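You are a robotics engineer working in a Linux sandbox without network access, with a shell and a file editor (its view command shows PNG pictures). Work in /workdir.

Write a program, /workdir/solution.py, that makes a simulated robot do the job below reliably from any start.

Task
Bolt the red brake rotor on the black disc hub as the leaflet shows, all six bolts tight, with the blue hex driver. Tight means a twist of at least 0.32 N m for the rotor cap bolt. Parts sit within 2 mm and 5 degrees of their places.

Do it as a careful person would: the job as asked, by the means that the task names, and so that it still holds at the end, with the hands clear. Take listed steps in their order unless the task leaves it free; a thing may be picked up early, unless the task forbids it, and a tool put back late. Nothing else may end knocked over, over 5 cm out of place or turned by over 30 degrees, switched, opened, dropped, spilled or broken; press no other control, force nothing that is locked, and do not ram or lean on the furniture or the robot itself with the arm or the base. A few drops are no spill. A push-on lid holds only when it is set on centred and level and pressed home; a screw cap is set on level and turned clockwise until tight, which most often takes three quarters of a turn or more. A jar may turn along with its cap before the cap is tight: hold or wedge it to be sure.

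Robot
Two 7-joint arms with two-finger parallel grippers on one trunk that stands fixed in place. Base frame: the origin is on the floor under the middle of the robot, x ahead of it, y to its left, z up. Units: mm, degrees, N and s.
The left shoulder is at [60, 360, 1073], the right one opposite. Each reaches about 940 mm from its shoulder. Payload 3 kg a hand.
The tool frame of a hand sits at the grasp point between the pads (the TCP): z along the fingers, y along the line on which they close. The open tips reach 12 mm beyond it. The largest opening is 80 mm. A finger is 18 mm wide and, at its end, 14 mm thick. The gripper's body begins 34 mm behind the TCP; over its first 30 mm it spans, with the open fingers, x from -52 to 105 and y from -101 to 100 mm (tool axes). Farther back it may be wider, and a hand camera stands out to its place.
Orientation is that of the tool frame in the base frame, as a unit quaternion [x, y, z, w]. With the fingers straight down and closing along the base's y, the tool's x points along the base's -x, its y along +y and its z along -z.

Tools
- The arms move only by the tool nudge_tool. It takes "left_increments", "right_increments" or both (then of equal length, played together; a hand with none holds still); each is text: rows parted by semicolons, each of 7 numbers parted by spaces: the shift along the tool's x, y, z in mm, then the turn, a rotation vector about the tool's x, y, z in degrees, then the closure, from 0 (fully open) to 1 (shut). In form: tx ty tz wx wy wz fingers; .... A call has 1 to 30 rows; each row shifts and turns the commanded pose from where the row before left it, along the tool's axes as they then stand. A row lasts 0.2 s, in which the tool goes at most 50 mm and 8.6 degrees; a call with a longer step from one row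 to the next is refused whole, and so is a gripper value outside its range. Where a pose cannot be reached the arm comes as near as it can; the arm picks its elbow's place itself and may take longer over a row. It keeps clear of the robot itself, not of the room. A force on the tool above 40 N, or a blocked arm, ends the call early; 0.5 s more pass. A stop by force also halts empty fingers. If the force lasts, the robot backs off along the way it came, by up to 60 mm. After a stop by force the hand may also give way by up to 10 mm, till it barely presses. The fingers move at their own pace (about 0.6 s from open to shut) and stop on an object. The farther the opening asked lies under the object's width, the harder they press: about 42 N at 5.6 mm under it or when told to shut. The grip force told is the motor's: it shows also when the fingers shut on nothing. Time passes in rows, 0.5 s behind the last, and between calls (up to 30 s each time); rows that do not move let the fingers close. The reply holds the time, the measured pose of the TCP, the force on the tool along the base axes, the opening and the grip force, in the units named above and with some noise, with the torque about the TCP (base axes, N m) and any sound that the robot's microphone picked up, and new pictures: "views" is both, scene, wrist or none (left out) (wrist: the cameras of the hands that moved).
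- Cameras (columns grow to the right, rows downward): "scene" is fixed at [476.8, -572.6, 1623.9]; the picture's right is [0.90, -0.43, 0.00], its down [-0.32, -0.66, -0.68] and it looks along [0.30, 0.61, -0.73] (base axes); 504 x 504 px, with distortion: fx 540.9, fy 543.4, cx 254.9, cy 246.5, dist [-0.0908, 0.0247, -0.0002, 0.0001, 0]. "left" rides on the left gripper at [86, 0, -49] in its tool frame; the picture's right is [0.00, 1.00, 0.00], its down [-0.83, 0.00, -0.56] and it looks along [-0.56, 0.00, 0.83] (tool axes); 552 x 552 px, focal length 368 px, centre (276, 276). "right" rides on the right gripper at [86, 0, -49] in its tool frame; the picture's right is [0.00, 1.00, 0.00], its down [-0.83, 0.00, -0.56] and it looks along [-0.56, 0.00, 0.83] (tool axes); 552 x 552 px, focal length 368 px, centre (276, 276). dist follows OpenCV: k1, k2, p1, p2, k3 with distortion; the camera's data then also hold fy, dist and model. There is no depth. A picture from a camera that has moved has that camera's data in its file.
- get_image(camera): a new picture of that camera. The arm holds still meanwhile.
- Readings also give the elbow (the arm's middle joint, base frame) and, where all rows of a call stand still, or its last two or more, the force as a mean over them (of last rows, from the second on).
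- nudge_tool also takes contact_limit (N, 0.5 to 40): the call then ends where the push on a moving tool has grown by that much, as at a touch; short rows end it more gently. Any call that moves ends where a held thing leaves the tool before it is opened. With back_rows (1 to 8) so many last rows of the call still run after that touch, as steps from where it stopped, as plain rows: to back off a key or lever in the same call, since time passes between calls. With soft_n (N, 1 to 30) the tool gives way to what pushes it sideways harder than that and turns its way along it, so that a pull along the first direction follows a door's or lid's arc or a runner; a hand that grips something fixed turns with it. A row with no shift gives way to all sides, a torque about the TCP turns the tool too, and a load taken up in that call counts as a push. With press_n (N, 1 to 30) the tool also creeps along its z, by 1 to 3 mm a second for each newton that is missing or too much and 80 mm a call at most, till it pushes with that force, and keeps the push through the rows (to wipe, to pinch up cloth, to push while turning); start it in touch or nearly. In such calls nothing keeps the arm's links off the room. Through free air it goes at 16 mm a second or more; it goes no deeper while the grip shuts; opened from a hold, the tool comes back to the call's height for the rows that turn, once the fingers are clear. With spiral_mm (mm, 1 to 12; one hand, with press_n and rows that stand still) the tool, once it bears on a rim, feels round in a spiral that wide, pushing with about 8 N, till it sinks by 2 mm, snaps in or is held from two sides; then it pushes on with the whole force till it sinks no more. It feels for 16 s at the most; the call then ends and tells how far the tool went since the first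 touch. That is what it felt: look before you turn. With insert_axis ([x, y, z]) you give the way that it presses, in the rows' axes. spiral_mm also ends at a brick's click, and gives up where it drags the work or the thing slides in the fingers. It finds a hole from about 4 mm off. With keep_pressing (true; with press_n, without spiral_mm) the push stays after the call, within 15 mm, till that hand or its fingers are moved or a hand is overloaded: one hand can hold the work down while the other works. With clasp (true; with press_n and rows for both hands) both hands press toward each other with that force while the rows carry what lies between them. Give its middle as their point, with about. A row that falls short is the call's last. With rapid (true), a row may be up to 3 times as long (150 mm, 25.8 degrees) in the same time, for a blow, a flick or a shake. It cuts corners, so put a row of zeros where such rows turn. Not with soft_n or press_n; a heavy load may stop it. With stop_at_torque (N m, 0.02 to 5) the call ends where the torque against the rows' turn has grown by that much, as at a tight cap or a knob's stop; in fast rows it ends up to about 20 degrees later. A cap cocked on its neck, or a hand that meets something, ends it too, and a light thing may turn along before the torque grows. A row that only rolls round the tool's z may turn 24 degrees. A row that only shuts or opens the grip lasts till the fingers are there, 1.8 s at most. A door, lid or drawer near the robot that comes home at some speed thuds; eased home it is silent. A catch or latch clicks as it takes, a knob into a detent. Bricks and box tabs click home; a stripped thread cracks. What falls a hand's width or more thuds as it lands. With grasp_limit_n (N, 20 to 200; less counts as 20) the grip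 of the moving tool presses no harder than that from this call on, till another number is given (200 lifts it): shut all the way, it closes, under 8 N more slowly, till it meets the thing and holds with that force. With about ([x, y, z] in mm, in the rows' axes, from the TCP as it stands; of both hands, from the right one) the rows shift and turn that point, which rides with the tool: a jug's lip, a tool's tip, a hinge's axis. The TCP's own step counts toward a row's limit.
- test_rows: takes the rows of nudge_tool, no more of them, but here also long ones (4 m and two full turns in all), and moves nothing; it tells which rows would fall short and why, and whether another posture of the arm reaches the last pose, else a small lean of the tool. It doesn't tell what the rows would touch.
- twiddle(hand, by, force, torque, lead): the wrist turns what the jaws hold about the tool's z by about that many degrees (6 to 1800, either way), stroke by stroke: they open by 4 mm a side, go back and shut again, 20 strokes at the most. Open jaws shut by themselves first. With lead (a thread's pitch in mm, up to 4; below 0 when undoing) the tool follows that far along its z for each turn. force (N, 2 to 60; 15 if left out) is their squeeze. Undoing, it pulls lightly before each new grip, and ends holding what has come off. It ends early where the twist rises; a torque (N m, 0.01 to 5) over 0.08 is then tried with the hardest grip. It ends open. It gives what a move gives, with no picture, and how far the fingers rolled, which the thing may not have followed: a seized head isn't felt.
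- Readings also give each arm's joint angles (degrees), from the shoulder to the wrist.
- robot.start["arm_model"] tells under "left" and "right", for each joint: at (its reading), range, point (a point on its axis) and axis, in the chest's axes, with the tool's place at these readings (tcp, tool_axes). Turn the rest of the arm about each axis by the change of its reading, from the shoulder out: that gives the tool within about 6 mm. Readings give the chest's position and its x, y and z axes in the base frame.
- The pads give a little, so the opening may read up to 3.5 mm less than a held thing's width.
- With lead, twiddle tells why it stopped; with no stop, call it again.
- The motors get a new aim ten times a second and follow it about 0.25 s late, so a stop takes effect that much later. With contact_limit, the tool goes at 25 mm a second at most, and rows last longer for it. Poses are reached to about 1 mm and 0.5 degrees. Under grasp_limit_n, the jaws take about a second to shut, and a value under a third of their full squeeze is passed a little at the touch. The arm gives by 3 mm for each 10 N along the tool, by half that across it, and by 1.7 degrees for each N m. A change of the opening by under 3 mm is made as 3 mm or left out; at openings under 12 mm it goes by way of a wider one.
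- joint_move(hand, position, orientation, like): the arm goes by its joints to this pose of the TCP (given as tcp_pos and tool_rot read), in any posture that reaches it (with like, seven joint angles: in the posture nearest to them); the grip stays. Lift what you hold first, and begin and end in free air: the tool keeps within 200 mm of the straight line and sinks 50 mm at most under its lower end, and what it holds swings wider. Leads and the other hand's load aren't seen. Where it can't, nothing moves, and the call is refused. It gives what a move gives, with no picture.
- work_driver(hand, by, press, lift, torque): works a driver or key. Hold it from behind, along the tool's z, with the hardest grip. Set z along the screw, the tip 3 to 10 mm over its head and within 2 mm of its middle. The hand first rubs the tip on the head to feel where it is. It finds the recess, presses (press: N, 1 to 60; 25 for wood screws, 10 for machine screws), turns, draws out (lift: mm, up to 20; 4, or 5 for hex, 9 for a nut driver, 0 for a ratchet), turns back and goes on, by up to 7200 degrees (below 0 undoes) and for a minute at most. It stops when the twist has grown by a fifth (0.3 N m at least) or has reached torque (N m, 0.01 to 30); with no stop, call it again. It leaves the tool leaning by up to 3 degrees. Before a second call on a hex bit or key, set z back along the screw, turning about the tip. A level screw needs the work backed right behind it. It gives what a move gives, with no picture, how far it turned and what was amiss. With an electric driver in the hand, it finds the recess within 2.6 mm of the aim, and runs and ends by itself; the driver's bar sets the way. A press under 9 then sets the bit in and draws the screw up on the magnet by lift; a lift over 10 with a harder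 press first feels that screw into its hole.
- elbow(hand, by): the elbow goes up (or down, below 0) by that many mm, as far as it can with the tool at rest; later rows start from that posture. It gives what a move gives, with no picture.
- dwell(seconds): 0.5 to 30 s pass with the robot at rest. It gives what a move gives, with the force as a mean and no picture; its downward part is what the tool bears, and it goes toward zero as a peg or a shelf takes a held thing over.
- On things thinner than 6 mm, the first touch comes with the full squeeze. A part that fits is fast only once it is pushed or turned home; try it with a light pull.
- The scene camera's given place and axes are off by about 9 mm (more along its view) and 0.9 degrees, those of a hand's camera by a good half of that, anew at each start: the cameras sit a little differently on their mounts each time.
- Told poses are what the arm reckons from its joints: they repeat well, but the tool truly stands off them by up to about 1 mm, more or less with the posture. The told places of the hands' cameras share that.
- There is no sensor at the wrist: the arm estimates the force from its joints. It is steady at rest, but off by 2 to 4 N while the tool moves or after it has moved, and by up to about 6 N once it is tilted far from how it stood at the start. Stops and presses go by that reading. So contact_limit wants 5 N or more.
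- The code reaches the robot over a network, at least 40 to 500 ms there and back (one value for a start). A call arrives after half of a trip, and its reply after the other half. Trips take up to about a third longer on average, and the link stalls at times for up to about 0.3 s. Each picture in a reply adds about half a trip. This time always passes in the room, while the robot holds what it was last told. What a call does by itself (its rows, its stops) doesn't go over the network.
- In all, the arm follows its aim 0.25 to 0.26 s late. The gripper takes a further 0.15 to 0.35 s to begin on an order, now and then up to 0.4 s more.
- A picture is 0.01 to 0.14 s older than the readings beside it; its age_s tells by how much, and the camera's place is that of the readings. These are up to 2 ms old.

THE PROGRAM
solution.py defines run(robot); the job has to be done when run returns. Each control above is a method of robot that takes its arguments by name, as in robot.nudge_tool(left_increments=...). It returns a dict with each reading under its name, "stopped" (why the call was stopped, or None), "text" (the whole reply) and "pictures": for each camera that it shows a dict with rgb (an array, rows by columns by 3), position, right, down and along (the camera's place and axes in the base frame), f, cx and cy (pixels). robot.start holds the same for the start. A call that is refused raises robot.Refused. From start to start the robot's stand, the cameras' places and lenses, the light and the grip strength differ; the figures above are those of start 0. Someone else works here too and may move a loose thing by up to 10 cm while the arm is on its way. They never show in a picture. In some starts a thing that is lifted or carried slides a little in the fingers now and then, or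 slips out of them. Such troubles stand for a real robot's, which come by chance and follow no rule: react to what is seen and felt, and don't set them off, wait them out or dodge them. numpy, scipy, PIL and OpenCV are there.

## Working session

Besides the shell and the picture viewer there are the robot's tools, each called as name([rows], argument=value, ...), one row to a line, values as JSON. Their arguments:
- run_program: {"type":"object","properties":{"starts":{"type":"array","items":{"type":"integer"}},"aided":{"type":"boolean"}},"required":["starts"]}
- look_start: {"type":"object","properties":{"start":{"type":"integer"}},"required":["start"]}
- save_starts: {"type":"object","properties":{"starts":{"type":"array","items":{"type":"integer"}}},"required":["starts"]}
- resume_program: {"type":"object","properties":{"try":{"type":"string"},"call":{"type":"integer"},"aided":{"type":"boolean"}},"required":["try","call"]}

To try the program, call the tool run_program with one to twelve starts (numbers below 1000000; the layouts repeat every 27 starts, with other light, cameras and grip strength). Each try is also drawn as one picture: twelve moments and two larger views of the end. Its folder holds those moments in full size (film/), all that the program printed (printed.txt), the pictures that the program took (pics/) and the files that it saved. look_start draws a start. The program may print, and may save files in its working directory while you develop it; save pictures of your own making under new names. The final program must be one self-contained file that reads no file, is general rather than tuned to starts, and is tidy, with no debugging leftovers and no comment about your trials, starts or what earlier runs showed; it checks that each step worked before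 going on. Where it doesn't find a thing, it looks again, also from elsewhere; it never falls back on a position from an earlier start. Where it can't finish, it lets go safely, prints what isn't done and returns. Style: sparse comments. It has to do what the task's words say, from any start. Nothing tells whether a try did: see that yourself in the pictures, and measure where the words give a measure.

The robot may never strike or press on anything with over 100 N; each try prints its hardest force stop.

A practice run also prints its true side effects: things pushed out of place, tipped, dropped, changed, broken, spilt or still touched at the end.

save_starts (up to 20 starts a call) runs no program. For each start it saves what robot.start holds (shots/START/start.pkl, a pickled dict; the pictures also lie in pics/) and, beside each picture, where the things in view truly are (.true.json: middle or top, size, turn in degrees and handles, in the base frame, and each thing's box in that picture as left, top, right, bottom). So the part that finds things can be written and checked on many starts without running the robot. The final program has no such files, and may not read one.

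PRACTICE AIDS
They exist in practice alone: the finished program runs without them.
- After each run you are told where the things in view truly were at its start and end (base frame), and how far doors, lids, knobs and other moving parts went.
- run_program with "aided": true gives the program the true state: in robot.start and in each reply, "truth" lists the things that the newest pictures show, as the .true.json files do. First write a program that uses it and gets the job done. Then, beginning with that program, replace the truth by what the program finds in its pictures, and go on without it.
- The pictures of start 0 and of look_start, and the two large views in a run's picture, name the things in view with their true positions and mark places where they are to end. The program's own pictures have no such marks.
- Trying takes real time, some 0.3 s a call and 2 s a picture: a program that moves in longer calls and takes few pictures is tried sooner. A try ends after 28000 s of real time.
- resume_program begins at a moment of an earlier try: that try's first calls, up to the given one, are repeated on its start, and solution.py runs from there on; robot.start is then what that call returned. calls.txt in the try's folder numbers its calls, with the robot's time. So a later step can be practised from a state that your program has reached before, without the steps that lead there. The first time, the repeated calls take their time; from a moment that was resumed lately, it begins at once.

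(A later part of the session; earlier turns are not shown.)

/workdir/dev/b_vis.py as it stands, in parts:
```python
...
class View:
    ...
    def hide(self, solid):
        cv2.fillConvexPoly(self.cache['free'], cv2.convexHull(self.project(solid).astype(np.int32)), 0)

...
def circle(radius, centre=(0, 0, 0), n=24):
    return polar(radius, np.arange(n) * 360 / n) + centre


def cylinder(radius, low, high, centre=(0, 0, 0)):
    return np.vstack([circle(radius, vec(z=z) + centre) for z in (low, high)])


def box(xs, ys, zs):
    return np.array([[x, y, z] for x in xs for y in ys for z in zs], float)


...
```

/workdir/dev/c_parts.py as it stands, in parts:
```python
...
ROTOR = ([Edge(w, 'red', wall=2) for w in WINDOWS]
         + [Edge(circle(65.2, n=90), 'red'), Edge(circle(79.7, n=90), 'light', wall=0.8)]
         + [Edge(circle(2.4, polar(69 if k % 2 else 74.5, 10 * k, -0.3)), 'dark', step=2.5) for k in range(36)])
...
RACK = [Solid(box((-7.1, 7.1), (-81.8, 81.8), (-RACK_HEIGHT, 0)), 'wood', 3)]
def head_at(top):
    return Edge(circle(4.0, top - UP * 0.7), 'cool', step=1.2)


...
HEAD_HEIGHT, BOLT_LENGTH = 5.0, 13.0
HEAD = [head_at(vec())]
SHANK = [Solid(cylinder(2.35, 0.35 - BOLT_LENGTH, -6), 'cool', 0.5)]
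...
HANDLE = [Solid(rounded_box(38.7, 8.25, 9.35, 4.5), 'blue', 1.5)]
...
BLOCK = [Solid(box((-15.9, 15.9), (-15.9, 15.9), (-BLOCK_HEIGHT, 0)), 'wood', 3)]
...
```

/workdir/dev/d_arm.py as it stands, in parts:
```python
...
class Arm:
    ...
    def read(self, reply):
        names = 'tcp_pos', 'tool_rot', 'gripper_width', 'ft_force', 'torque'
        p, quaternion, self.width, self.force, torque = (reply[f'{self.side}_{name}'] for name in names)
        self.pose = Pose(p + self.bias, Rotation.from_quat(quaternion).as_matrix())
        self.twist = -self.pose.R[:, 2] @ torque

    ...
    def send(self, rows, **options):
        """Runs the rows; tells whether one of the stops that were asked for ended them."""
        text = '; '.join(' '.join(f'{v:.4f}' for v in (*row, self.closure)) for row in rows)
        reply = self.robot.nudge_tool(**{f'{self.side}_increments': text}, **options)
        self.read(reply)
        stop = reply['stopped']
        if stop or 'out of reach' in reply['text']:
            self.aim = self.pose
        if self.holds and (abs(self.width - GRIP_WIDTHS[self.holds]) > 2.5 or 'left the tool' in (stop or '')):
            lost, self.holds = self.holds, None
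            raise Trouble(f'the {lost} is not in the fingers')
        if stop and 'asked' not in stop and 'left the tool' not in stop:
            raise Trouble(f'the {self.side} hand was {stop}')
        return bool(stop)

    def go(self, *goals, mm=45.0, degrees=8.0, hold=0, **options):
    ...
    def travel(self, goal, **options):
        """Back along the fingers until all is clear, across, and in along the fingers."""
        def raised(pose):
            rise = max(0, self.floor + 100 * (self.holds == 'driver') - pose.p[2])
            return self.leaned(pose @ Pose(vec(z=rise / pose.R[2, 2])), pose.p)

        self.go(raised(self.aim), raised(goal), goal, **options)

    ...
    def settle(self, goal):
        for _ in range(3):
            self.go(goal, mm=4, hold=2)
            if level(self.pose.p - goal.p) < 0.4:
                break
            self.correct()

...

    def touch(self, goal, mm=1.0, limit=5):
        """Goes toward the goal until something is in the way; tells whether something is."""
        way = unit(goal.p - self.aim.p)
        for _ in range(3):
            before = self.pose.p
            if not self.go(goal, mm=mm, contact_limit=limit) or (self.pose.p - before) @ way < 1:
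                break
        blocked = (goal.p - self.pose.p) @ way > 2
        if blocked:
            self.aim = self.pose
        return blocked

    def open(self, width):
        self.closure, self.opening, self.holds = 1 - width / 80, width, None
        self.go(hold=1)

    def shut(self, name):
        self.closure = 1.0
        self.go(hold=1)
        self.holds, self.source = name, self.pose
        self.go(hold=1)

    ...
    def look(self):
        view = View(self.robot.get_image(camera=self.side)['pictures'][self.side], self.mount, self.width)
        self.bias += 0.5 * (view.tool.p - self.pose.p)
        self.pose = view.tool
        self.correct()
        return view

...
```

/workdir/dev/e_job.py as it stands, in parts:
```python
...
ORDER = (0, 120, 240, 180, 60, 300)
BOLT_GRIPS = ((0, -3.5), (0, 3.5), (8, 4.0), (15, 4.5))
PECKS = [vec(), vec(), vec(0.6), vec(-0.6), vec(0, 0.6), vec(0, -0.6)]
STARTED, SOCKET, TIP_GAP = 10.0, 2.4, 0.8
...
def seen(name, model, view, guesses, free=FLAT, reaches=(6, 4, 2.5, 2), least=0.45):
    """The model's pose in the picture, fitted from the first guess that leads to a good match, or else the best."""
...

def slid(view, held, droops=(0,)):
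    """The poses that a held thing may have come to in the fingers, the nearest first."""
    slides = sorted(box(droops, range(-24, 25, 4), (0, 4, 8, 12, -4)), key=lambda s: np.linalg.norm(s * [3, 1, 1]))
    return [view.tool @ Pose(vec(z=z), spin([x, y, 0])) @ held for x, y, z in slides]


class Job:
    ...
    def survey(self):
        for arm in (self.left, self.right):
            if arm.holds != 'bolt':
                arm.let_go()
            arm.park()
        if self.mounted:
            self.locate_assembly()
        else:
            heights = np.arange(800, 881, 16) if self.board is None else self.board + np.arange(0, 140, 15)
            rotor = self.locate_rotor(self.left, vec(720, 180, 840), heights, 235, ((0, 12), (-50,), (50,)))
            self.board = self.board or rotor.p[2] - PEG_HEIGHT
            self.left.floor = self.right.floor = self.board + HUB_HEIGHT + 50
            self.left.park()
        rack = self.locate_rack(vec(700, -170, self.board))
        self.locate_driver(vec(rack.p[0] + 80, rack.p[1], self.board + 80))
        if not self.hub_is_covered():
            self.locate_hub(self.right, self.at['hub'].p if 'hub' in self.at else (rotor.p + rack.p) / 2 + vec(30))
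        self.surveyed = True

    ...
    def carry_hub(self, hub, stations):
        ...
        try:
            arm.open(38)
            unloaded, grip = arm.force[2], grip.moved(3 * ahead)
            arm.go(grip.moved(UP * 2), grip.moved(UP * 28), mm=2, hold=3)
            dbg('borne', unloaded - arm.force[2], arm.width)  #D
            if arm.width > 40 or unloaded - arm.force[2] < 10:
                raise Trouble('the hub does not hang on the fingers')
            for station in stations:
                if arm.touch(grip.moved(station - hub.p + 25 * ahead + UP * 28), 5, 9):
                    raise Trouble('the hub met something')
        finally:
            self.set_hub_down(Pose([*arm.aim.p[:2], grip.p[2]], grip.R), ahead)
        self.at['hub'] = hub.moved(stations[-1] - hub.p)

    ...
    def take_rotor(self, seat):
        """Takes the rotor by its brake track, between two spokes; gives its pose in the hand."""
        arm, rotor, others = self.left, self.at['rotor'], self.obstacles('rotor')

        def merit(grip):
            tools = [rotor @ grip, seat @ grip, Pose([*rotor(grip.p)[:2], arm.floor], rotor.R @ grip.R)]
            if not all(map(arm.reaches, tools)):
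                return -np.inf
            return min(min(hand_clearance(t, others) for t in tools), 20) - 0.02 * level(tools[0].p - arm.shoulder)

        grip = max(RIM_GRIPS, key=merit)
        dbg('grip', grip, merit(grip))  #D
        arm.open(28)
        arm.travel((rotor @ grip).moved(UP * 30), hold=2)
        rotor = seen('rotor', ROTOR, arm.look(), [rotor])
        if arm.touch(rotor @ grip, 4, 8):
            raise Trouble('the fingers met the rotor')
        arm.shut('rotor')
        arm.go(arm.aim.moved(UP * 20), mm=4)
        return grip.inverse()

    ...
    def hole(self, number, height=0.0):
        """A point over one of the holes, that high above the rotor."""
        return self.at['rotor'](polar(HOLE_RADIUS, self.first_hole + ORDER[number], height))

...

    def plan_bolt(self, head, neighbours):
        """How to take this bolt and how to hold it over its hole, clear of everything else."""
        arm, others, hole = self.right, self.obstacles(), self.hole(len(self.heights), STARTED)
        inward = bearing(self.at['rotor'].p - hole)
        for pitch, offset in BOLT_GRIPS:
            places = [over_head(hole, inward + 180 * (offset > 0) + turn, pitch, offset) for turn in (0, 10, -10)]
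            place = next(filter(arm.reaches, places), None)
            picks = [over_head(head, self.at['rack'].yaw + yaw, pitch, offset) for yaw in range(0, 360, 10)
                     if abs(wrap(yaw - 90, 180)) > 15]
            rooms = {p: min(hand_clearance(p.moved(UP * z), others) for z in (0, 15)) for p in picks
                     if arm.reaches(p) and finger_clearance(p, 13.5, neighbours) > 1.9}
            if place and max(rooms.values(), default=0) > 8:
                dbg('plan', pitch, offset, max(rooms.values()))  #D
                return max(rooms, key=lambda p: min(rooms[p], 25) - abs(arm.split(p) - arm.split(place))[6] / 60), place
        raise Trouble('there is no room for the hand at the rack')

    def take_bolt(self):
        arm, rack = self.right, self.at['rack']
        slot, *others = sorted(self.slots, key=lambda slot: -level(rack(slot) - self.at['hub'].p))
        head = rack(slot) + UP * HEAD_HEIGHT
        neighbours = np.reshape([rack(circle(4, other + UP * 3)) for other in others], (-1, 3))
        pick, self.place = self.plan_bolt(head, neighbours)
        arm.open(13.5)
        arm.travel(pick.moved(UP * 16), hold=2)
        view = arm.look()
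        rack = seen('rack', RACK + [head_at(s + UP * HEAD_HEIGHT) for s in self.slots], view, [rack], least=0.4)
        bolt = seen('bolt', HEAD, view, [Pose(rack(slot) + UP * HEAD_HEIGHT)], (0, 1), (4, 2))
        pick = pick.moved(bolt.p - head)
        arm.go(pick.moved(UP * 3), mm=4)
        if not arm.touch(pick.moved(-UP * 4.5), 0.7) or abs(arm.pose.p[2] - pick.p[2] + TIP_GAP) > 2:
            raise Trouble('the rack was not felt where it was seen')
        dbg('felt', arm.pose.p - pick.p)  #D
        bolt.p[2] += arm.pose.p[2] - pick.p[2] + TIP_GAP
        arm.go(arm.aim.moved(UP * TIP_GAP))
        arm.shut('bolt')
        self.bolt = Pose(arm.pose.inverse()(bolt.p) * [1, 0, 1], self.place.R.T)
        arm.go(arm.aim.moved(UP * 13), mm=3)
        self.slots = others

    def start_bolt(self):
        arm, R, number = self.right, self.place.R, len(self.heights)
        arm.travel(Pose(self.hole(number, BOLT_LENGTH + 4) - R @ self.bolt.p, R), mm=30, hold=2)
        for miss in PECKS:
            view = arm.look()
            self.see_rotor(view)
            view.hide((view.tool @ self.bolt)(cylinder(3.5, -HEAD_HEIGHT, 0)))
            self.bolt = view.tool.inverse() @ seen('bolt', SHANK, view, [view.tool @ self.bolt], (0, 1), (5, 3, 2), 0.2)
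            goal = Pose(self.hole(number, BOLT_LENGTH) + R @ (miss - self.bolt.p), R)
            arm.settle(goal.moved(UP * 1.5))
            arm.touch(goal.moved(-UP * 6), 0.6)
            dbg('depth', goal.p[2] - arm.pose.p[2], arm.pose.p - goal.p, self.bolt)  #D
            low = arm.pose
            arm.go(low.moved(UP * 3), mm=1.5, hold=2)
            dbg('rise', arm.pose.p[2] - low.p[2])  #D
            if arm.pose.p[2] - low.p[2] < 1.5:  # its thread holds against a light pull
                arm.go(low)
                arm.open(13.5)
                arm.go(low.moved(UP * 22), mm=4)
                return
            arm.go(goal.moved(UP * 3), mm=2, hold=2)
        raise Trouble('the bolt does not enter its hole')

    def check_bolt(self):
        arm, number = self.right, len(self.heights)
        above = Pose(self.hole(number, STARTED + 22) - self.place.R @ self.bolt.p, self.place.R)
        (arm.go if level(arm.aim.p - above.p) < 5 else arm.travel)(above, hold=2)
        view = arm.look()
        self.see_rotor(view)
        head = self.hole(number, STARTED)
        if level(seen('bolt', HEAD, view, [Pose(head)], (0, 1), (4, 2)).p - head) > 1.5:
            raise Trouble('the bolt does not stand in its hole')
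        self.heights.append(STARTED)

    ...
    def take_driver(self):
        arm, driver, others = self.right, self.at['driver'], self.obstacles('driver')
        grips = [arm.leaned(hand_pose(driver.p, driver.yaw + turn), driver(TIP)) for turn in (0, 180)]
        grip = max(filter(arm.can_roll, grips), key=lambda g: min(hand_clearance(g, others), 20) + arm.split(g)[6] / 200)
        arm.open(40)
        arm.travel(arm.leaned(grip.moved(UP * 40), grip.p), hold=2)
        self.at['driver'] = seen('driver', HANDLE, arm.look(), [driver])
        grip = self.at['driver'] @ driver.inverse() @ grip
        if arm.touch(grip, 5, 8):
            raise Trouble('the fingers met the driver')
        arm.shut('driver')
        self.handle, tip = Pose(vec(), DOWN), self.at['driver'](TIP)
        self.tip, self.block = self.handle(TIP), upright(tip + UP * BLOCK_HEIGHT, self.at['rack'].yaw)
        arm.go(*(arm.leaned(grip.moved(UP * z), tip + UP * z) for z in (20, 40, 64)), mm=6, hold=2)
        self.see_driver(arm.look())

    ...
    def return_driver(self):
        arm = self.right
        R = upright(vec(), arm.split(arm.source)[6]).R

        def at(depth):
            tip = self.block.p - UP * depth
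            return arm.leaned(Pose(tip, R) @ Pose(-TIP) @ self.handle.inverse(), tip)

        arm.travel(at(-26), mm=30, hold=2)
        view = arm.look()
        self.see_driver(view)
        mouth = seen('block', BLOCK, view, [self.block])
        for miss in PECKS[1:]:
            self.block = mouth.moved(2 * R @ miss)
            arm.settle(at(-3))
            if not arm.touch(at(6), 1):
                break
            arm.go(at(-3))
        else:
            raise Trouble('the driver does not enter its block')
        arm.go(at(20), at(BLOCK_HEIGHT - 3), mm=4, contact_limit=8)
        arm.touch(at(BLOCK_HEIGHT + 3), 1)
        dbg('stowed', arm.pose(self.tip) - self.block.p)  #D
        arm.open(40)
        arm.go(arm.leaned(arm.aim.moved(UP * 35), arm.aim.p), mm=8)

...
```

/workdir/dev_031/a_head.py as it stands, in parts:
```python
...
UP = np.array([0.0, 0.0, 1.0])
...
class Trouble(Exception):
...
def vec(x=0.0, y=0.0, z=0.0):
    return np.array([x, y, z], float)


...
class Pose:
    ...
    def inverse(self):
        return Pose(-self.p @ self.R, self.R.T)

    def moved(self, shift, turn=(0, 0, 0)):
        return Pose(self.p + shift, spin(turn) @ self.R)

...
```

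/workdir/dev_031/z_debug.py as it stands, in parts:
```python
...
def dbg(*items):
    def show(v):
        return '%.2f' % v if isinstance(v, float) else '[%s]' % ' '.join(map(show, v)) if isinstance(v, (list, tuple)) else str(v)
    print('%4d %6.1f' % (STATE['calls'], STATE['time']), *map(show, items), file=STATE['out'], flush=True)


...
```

```bash
cd /workdir && for s in 104 113 114 116 118 121; do echo == $s; awk '/ place /{p=1} /===== move_hub/{p=0} p' runs/032_start$s/trace.txt | grep -v "look " | cut -c1-130 | tail -n +8; done
```

```text
== 104
  40   62.6     r go 3 <820.04 -37.44 895.72 y-156.92 t40.13> e [ 0.36 -0.78 -0.18] f [-1.40 -0.10 1.00] tw 0.21 w 80.00 g 0.00  
  41   64.0     r go 1 <820.04 -37.34 895.72 y-156.92 t40.13> e [ 0.18 -0.29 -0.09] f [-1.40 -0.10 1.00] tw 0.20 w 38.50 g 0.20  
  42   68.2     r go 18 <824.24 -35.14 916.92 y-156.97 t39.61> e [ 1.8   0.34 -6.98] f [-2.10 -0.40 -19.10] tw 0.22 w 37.50 g 0.00
  42   68.2 borne 20.10 37.50
  43   73.2     r go 22 <717.34 -24.74 919.42 y-157.00 t39.85> e [ 2.01  1.09 -4.48] f [-2.00 -0.20 -19.50] tw 0.14 w 37.50 g 0.10
  44   75.0     r go 6 <716.84 5.06 918.62 y-157.04 t39.71> e [ 1.51  0.89 -5.28] f [-2.60 -2.20 -18.50] tw 0.18 w 37.50 g 0.10  
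  45   80.3     r go 23 <696.14 -3.64 900.02 y-157.24 t39.63> e [ 2.9   1.59 -3.88] f [-2.40 -0.60 -17.20] tw 0.06 w 37.50 g 0.00 
  46   82.0     r go 5 <691.04 -6.04 896.22 y-157.06 t39.76> e [1.48 0.76 1.32] f [-2.90 -1.60 -0.40] tw 0.22 w 38.20 g 0.10  
  47   83.2     r go 3 <690.54 -6.74 895.12 y-157.06 t39.76> e [0.98 0.06 0.22] f [-2.90 -1.80 -1.00] tw 0.16 w 38.20 g 0.10  
  48   84.5     r go 3 <689.34 -6.24 895.12 y-157.06 t39.76> e [-0.22  0.56  0.22] f [-3.70 -1.50 0.40] tw 0.19 w 38.20 g 0.00  
  49   85.7     r go 1 <689.34 -6.24 895.12 y-157.06 t39.76> e [-0.11  0.28  0.11] f [-3.70 -1.60 0.40] tw 0.19 w 80.00 g 0.10  
  50   88.7     r go 12 <663.24 -17.74 928.92 y-156.98 t39.78> e [ 0.29  0.39 -0.45] f [-2.00 -0.60 -0.30] tw 0.12 w 80.00 g 0.10 
== 113
  46   75.6     r go 3 <769.66 14.24 895.54 y-152.29 t40.01> e [-0.05  0.96  0.17] f [-1.10 -1.10 2.30] tw 0.04 w 79.90 g 0.10  
  47   77.0     r go 1 <769.56 14.24 895.44 y-152.47 t39.88> e [-0.13  0.48 -0.01] f [-1.10 -1.10 2.30] tw 0.03 w 38.10 g 0.10  
  48   81.3     r go 18 <773.76 14.84 917.04 y-152.34 t39.76> e [ 1.39  0.17 -6.33] f [-2.00 -4.20 -17.90] tw 0.03 w 38.10 g 0.20 
  48   81.3 borne 20.20 38.10
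  49   86.5     r go 23 <663.16 26.54 916.74 y-152.34 t39.76> e [ 1.21  0.72 -6.63] f [-1.20 -2.00 -17.30] tw 0.03 w 38.10 g 0.20 
  50   88.4     r go 6 <662.86 56.24 917.34 y-152.43 t39.75> e [ 0.91  0.42 -6.03] f [-1.90 -1.90 -17.80] tw 0.10 w 38.10 g 0.40  
  51   93.7     r go 23 <642.76 46.64 898.54 y-152.42 t39.85> e [ 2.05  1.98 -4.83] f [0.90 -0.90 -14.80] tw -0.03 w 38.10 g 0.50 
  52   95.3     r go 5 <638.26 43.94 894.84 y-152.42 t40.02> e [1.09 1.15 0.47] f [-0.60 -0.50 3.20] tw 0.06 w 38.10 g 0.10  
  53   96.6     r go 3 <637.66 43.44 894.04 y-152.47 t39.88> e [ 0.49  0.65 -0.33] f [-1.30 -0.60 3.40] tw 0.00 w 38.10 g 0.10  
  54   97.8     r go 3 <637.46 42.24 894.14 y-152.47 t39.88> e [ 0.29 -0.55 -0.23] f [-1.40 -0.70 3.00] tw -0.04 w 38.10 g 0.10  
  55   99.6     r go 1 <637.46 42.34 894.04 y-152.47 t39.88> e [ 0.15 -0.18 -0.21] f [-1.40 -0.70 3.00] tw -0.04 w 79.90 g 0.00  
  56  102.6     r go 12 <611.26 28.74 929.44 y-152.34 t40.03> e [-0.31 -0.6   0.6 ] f [-2.00 -1.20 2.40] tw 0.18 w 79.90 g 0.00  
== 114
  40   69.9     r go 1 <770.60 60.69 895.90 y-149.64 t39.87> e [-0.18 -0.1   0.13] f [-1.70 0.50 0.70] tw 0.03 w 37.70 g 0.00  
  41   74.3     r go 18 <774.50 62.79 917.10 y-149.69 t39.73> e [ 1.14  0.47 -6.67] f [-0.70 -0.50 -19.70] tw 0.13 w 38.00 g 0.30 
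  41   74.3 borne 20.40 38.00
  42   79.6     r go 23 <664.00 74.49 917.40 y-149.78 t39.71> e [ 1.77 -0.18 -6.37] f [-1.40 -2.10 -20.20] tw 0.13 w 38.00 g 0.10 
  43   81.5     r go 6 <663.60 102.49 917.80 y-149.78 t39.71> e [ 1.37  0.82 -5.97] f [0.10 -1.80 -18.50] tw 0.04 w 38.00 g 0.50  
  44   86.9     r go 23 <644.30 91.19 898.90 y-149.63 t39.80> e [ 2.72  1.75 -4.87] f [1.70 0.00 -17.40] tw 0.04 w 38.00 g 0.20  
  45   88.6     r go 5 <639.20 88.19 895.60 y-149.81 t40.01> e [1.07 0.79 0.83] f [-0.50 1.50 0.70] tw 0.07 w 37.70 g 0.00  
  46   90.0     r go 3 <638.50 87.49 894.50 y-149.28 t40.04> e [ 0.37  0.09 -0.27] f [-0.70 -0.20 -0.10] tw 0.04 w 37.70 g 0.00  
  47   92.0     r go 1 <638.50 87.49 894.40 y-149.28 t40.04> e [ 0.37  0.09 -0.37] f [-0.70 -0.30 -0.10] tw 0.04 w 80.00 g 0.10  
  48   95.1     r go 12 <613.60 72.29 929.20 y-149.28 t40.04> e [ 0.36 -0.38 -0.04] f [0.70 0.70 -0.60] tw 0.00 w 80.00 g 0.00  
== 116
  40   76.1     r go 3 <721.56 12.54 896.58 y-150.56 t40.42> e [ 0.17 -0.5  -0.04] f [2.00 -0.80 -0.80] tw -0.10 w 80.10 g 0.00  
  41   77.8     r go 1 <721.56 12.64 896.68 y-150.56 t40.42> e [ 0.09 -0.15  0.08] f [1.80 -0.90 -0.80] tw -0.10 w 38.10 g 0.00  
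  42   82.3     r go 18 <725.76 14.94 918.48 y-151.14 t39.81> e [ 1.76  0.42 -6.14] f [2.50 1.20 -19.80] tw 0.01 w 38.40 g 0.50  
  42   82.3 borne 19.00 38.40
  43   84.2     r go 5 <707.36 26.54 918.88 y-151.14 t39.81> e [ 1.58  0.08 -5.74] f [2.70 0.10 -20.70] tw 0.04 w 38.40 g 0.40  
  44   85.9     r go 4 <707.46 44.94 918.78 y-151.14 t39.81> e [ 1.68  0.48 -5.84] f [2.40 0.20 -21.10] tw 0.06 w 38.40 g 0.50  
  45   91.4     r go 23 <687.56 34.04 899.98 y-151.04 t39.93> e [ 2.69  1.38 -4.64] f [3.50 1.70 -17.40] tw -0.05 w 38.40 g 0.50  
  46   93.5     r go 5 <682.96 31.44 896.08 y-151.07 t40.16> e [1.57 0.74 0.46] f [2.70 0.90 0.30] tw 0.10 w 38.10 g 0.10  
  47   95.0     r go 3 <681.56 31.04 895.68 y-150.60 t39.94> e [0.17 0.34 0.06] f [2.90 0.20 0.00] tw 0.11 w 38.10 g 0.10  
  48   97.0     r go 1 <681.56 31.04 895.58 y-150.60 t39.94> e [ 0.17  0.34 -0.04] f [2.90 0.30 0.30] tw 0.11 w 80.10 g 0.10  
  49  100.2     r go 12 <656.46 16.24 930.68 y-150.60 t39.94> e [ 0.26 -0.24  0.59] f [2.80 1.70 -0.20] tw -0.05 w 80.10 g 0.00  
== 118
  40   70.0     r go 18 <821.99 -35.68 918.51 y-156.97 t39.61> e [ 0.91 -0.02 -7.  ] f [-0.50 -1.10 -20.70] tw 0.01 w 38.10 g 1.10
  40   70.0 borne 21.20 38.10
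  41   75.1     r go 22 <716.39 -25.08 918.61 y-156.96 t39.72> e [ 1.52  0.93 -6.9 ] f [-0.50 -1.60 -19.20] tw 0.15 w 38.10 g 0.40
  42   77.0     r go 6 <716.49 4.82 918.51 y-156.92 t39.59> e [ 1.62  0.83 -7.  ] f [-0.20 -2.00 -19.70] tw 0.17 w 38.10 g 0.70  
  43   82.3     r go 23 <695.99 -4.08 900.31 y-156.78 t39.85> e [ 3.2   1.33 -5.2 ] f [1.40 0.50 -15.80] tw 0.16 w 38.10 g 0.40  
  44   84.0     r go 5 <690.49 -6.58 895.81 y-156.96 t39.99> e [ 1.38  0.4  -0.7 ] f [-0.40 -0.90 1.30] tw 0.14 w 37.80 g 0.10  
  45   85.3     r go 3 <689.79 -6.88 895.81 y-156.97 t39.88> e [ 0.68  0.1  -0.7 ] f [-0.80 -0.30 0.70] tw 0.09 w 37.80 g 0.10  
  46   86.6     r go 3 <689.79 -6.88 895.81 y-156.97 t39.88> e [ 0.68  0.1  -0.7 ] f [-0.80 -0.40 0.70] tw 0.09 w 37.80 g 0.00  
  47   88.4     r go 1 <689.79 -6.88 895.81 y-156.97 t39.88> e [ 0.34  0.05 -0.35] f [-0.90 -0.30 0.80] tw 0.08 w 80.00 g 0.00  
  48   91.5     r go 12 <662.19 -17.88 930.51 y-156.97 t39.88> e [-0.31  0.43 -0.47] f [0.10 -0.60 -1.00] tw -0.04 w 80.00 g 0.00 
== 121
  40   59.9     r go 3 <722.06 12.04 896.38 y-151.02 t39.96> e [ 0.24  0.29 -0.02] f [0.90 -0.30 0.20] tw 0.25 w 79.90 g 0.10  
  41   61.5     r go 1 <721.96 12.14 896.48 y-151.07 t39.99> e [0.14 0.39 0.08] f [0.80 -0.20 0.30] tw 0.27 w 38.60 g 0.00  
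  42   65.7     r go 18 <726.76 14.24 918.18 y-150.59 t39.87> e [ 2.32  1.02 -6.22] f [1.20 0.20 -19.50] tw 0.21 w 38.00 g 0.00  
  42   65.7 borne 19.80 38.00
  43   67.2     r go 5 <708.36 26.04 918.08 y-150.59 t39.87> e [ 2.25  1.18 -6.32] f [1.10 -0.30 -20.10] tw 0.24 w 38.00 g 0.00  
  44   68.6     r go 4 <708.16 43.64 917.98 y-150.59 t39.87> e [ 2.05  0.78 -6.42] f [0.40 -0.50 -19.70] tw 0.25 w 38.00 g 0.10  
  45   73.8     r go 23 <687.96 32.44 899.58 y-150.96 t39.77> e [ 2.77  1.33 -4.82] f [0.60 0.40 -17.00] tw 0.07 w 38.30 g 0.10  
  46   75.3     r go 5 <683.36 30.14 895.78 y-150.76 t40.01> e [1.66 0.99 0.38] f [0.00 0.20 0.40] tw 0.13 w 38.90 g 0.10  
  47   76.5     r go 3 <682.26 29.34 895.08 y-150.76 t40.01> e [ 0.56  0.19 -0.32] f [0.20 0.60 0.20] tw 0.16 w 38.90 g 0.20  
  48   77.7     r go 3 <682.26 29.34 894.98 y-150.76 t40.01> e [ 0.56  0.19 -0.42] f [0.10 0.50 0.10] tw 0.16 w 38.90 g 0.00  
  49   79.3     r go 1 <682.26 29.34 894.98 y-150.76 t40.01> e [ 0.28  0.09 -0.21] f [0.10 0.60 0.20] tw 0.16 w 79.90 g 0.10  
  50   82.3     r go 12 <656.96 15.24 929.78 y-150.76 t40.01> e [ 0.48  0.25 -0.09] f [1.40 0.60 -0.90] tw 0.12 w 79.90 g 0.10  
```

```bash
cd /workdir && rm -rf dev_032 && cp -r dev dev_032 && python3 - <<'E'
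import re
def sub(f, a, b):
    s=open(f).read(); assert s.count(a)==1, (f, a, s.count(a)); open(f,'w').write(s.replace(a,b))
d='dev/d_arm.py'; e='dev/e_job.py'
sub(d,'''    def touch(self, goal, mm=1.0, limit=5):''','''    def touch(self, goal, mm=1.0, limit=5, slack=2):''')
sub(d,'''        blocked = (goal.p - self.pose.p) @ way > 2
        if blocked:
            self.aim = self.pose
        return blocked
''','''        return (goal.p - self.pose.p) @ way > slack
''')
sub(d,'''        if stop and 'asked' not in stop and 'left the tool' not in stop:''',
'''        if stop and 'asked' not in stop and 'left the tool' not in stop and 'contact_limit' not in options:''')
sub(e,'''UP * 28), 5, 9):''','''UP * 28), 5, 9, slack=6):''')
sub(e,'''BOLT_GRIPS = ((0, -3.5), (0, 3.5), (8, 4.0), (15, 4.5))''','''BOLT_GRIPS = ((0, -4.5), (0, 4.5), (8, 4.5), (15, 4.5))''')
sub(e,'''def slid(view''','''def around(pose):
    return [pose.moved(shift) for shift in sorted(box(*[range(-6, 7, 3)] * 2, [0]), key=level)]


def slid(view''')
sub(e,'''seen('rotor', ROTOR, arm.look(), [rotor])''','''seen('rotor', ROTOR, arm.look(), around(rotor))''')
sub(e,'''seen('driver', HANDLE, arm.look(), [driver])''','''seen('driver', HANDLE, arm.look(), around(driver))''')
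sub(e,'''seen('block', BLOCK, view, [self.block])''','''seen('block', BLOCK, view, around(self.block))''')
sub(e,'''        arm.go(arm.aim.moved(UP * TIP_GAP))
        arm.shut('bolt')''','''        arm.go(Pose([*arm.aim.p[:2], arm.pose.p[2] + TIP_GAP], arm.aim.R))
        arm.shut('bolt')''')
s=open(e).read()
a=s.index('    def start_bolt(self):'); b=s.index('    def check_bolt(self):')
s=s[:a]+'''    def lower_bolt(self, R, mouth, see, depth):
        """Feels the held bolt into the hole at mouth() and lets go of it there; tells whether it went in."""
        arm = self.right
        arm.travel(Pose(mouth() + UP * (BOLT_LENGTH + 4) - R @ self.bolt.p, R), mm=30, hold=2)
        for miss in PECKS:
            view = arm.look()
            see(view)
            view.hide((view.tool @ self.bolt)(cylinder(3.5, -HEAD_HEIGHT, 0)))
            shanks = [view.tool @ self.bolt.moved(vec(x)) for x in (0, 2, -2, 4)]
            self.bolt = view.tool.inverse() @ seen('bolt', SHANK, view, shanks, (0, 1), (5, 3, 2), 0.2)
            goal = Pose(mouth() + UP * BOLT_LENGTH + R @ (miss - self.bolt.p), R)
            arm.settle(goal.moved(UP * 1.5))
            arm.touch(goal.moved(-UP * (depth + 4)), 0.6)
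            low = arm.pose
            dbg('depth', goal.p[2] - low.p[2], low.p - goal.p, self.bolt)  #D
            if goal.p[2] - low.p[2] > depth - 1 or self.thread_holds():
                arm.open(13.5)
                arm.go(low.moved(UP * 22), mm=4)
                return True
            arm.go(goal.moved(UP * 3), mm=2, hold=2)
        return False

    def thread_holds(self):
        arm, low = self.right, self.right.pose
        arm.go(low.moved(UP * 3), mm=1.5, hold=2)
        dbg('rise', arm.pose.p[2] - low.p[2])  #D
        if arm.pose.p[2] - low.p[2] > 1.5:
            return False
        arm.go(low)
        return True

    def start_bolt(self):
        if not self.lower_bolt(self.place.R, lambda: self.hole(len(self.heights)), self.see_rotor, 2):
            self.return_bolt()
            raise Trouble('the bolt does not enter its hole')

    def return_bolt(self):
        R = self.right.source.R
        self.bolt.R = R.T
        if self.lower_bolt(R, lambda: self.at['rack'](self.taken), self.see_rack, 5):
            self.slots.append(self.taken)

'''+s[b:]
open(e,'w').write(s)
sub(e,'''        rack = seen('rack', RACK + [head_at(s + UP * HEAD_HEIGHT) for s in self.slots], view, [rack], least=0.4)
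        bolt = seen('bolt', HEAD, view, [Pose(rack(slot) + UP * HEAD_HEIGHT)], (0, 1), (4, 2))''',
'''        self.see_rack(view)
        bolt = seen('bolt', HEAD, view, [Pose(self.at['rack'](slot) + UP * HEAD_HEIGHT)], (0, 1), (4, 2))''')
sub(e,'''        self.slots = others
''','''        self.taken, self.slots = slot, others
''')
sub(e,'''    def plan_bolt(self''','''    def see_rack(self, view):
        model = RACK + [head_at(slot + UP * HEAD_HEIGHT) for slot in self.slots]
        self.at['rack'] = seen('rack', model, view, around(self.at['rack']), least=0.4)

    def plan_bolt(self''')
sub(e,'''PECKS = [vec(), vec(), vec(0.6), vec(-0.6), vec(0, 0.6), vec(0, -0.6)]''','''PECKS = [vec(), vec(), vec(0, 0.6), vec(0, -0.6)]''')
sub(e,'''        for miss in PECKS[1:]:
            self.block = mouth.moved(2 * R @ miss)''','''        for miss in [vec(), *circle(1.2, n=4)]:
            self.block = mouth.moved(miss)''')
E
grep -n "seen rack" runs/032_start121/trace.txt runs/032_start113/trace.txt runs/025_start10[017]/trace.txt | cut -c1-140
```

```text
runs/032_start121/trace.txt:122:  89  151.4 seen rack <639.84 -151.23 827.34 y-0.21 t0.00> 0.86 moved [-0.86 -0.93  0.  ] tried 0
runs/032_start121/trace.txt:173: 118  192.4 seen rack <639.60 -150.61 827.34 y-0.13 t0.00> 0.77 moved [-1.09 -0.31  0.  ] tried 0
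runs/032_start121/trace.txt:214: 143  232.7 seen rack <639.61 -150.36 827.34 y-0.08 t0.00> 0.76 moved [-1.08 -0.05  0.  ] tried 0
runs/032_start121/trace.txt:495: 331  647.5 seen rack <641.06 -150.27 827.34 y-0.03 t0.00> 0.78 moved [0.36 0.04 0.  ] tried 0
runs/032_start121/trace.txt:535: 354  680.3 seen rack <639.69 -150.99 827.34 y-0.20 t0.00> 0.86 moved [-1.01 -0.68  0.  ] tried 0
runs/032_start121/trace.txt:573: 376  713.4 seen rack <639.64 -150.43 827.34 y-0.14 t0.00> 0.98 moved [-1.06 -0.12  0.  ] tried 0
runs/032_start113/trace.txt:130:  95  188.7 seen rack <689.21 -149.04 825.57 y0.06 t0.00> 0.83 moved [-0.24  0.16  0.  ] tried 0
runs/032_start113/trace.txt:201: 135  245.4 seen rack <689.16 -149.10 825.57 y-0.01 t0.00> 0.91 moved [-0.29  0.1   0.  ] tried 0
runs/032_start113/trace.txt:386: 236  412.3 seen rack <688.98 -148.92 825.94 y-0.03 t0.00> 0.89 moved [-0.26  0.07  0.  ] tried 0
runs/032_start113/trace.txt:659: 415  824.1 seen rack <689.57 -149.61 825.94 y-0.07 t0.00> 0.78 moved [ 0.33 -0.62  0.  ] tried 0
runs/032_start113/trace.txt:899: 542 1012.0 seen rack <689.75 -149.35 825.86 y0.00 t0.00> 0.88 moved [ 0.29 -0.24  0.  ] tried 0
runs/032_start113/trace.txt:938: 563 1042.2 seen rack <689.64 -149.09 825.86 y-0.01 t0.00> 0.90 moved [0.17 0.02 0.  ] tried 0
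runs/025_start100/trace.txt:100:  71  121.4 seen rack <639.99 -200.11 826.48 y0.06 t0.00> 0.94 moved [-0.09 -0.15  0.  ] tried 0
runs/025_start100/trace.txt:133:  90  149.7 seen rack <639.93 -199.94 826.48 y-0.03 t0.00> 0.95 moved [-0.14  0.03  0.  ] tried 0
runs/025_start100/trace.txt:168: 111  186.1 seen rack <639.88 -199.89 826.48 y-0.01 t0.00> 0.93 moved [-0.19  0.08  0.  ] tried 0
runs/025_start100/trace.txt:418: 274  567.0 seen rack <639.72 -199.98 826.48 y-0.07 t0.00> 0.96 moved [-0.36 -0.01  0.  ] tried 0
runs/025_start100/trace.txt:449: 291  594.1 seen rack <639.83 -199.68 826.48 y-0.08 t0.00> 0.97 moved [-0.25  0.29  0.  ] tried 0
runs/025_start100/trace.txt:481: 308  621.8 seen rack <640.17 -200.08 826.48 y0.06 t0.00> 0.88 moved [ 0.1  -0.11  0.  ] tried 0
runs/025_start101/trace.txt:183: 131  231.3 seen rack <740.59 -200.18 826.65 y-0.06 t0.00> 0.82 moved [-0.04 -0.43  0.  ] tried 0
runs/025_start101/trace.txt:214: 148  257.9 seen rack <740.35 -199.81 826.65 y-0.10 t0.00> 0.91 moved [-0.28 -0.06  0.  ] tried 0
runs/025_start101/trace.txt:249: 169  295.0 seen rack <740.45 -200.03 826.65 y-0.04 t0.00> 0.92 moved [-0.18 -0.29  0.  ] tried 0
runs/025_start101/trace.txt:533: 348  712.5 seen rack <740.77 -200.04 826.65 y0.22 t0.00> 0.90 moved [ 0.14 -0.29  0.  ] tried 0
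runs/025_start101/trace.txt:566: 365  737.9 seen rack <740.77 -200.31 826.65 y0.22 t0.00> 0.88 moved [ 0.14 -0.56  0.  ] tried 0
runs/025_start101/trace.txt:600: 383  764.5 seen rack <741.12 -200.01 826.65 y0.27 t0.00> 0.85 moved [ 0.49 -0.26  0.  ] tried 0
runs/025_start107/trace.txt:121:  87  153.2 seen rack <688.61 -151.00 827.13 y-0.01 t0.00> 0.82 moved [-0.89 -0.79  0.  ] tried 0
runs/025_start107/trace.txt:152: 104  178.5 seen rack <688.63 -150.46 827.13 y0.01 t0.00> 0.88 moved [-0.87 -0.25  0.  ] tried 0
runs/025_start107/trace.txt:185: 123  212.5 seen rack <688.21 -150.24 827.13 y0.04 t0.00> 0.71 moved [-1.29 -0.03  0.  ] tried 0
runs/025_start107/trace.txt:446: 291  598.4 seen rack <688.88 -150.04 827.13 y-0.01 t0.00> 0.64 moved [-0.62  0.17  0.  ] tried 0
runs/025_start107/trace.txt:478: 308  623.3 seen rack <689.83 -151.20 827.13 y0.08 t0.00> 0.87 moved [ 0.33 -1.    0.  ] tried 0
runs/025_start107/trace.txt:509: 325  646.5 seen rack <689.85 -151.00 827.13 y0.19 t0.00> 0.85 moved [ 0.36 -0.8   0.  ] tried 0
```

```bash
cd /workdir && python3 - <<'E'
def sub(f, a, b):
    s=open(f).read(); assert s.count(a)==1, (f, a, s.count(a)); open(f,'w').write(s.replace(a,b))
d='dev/d_arm.py'; e='dev/e_job.py'
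sub(e,'''        R = self.right.source.R
        self.bolt.R = R.T
        if self.lower_bolt(R, lambda''','''        if self.lower_bolt(self.right.source.R, lambda''')
sub(e,'''        for arm in (self.left, self.right):
            for action in (arm.let_go, arm.park):
                try:
                    action()
                except (Trouble, arm.robot.Refused) as trouble:
                    print(f'{action.__name__}: {trouble}')
''','''        left, right = self.left, self.right
        put_back = {'bolt': [self.return_bolt], 'driver': [self.return_driver]}.get(right.holds, [])
        for action in (left.let_go, left.park, *put_back, right.let_go, right.park):
            try:
                action()
            except (Trouble, right.robot.Refused) as trouble:
                print(f'{action.__name__}: {trouble}')
''')
E
./build.sh
```

```text
1275 solution.py
```

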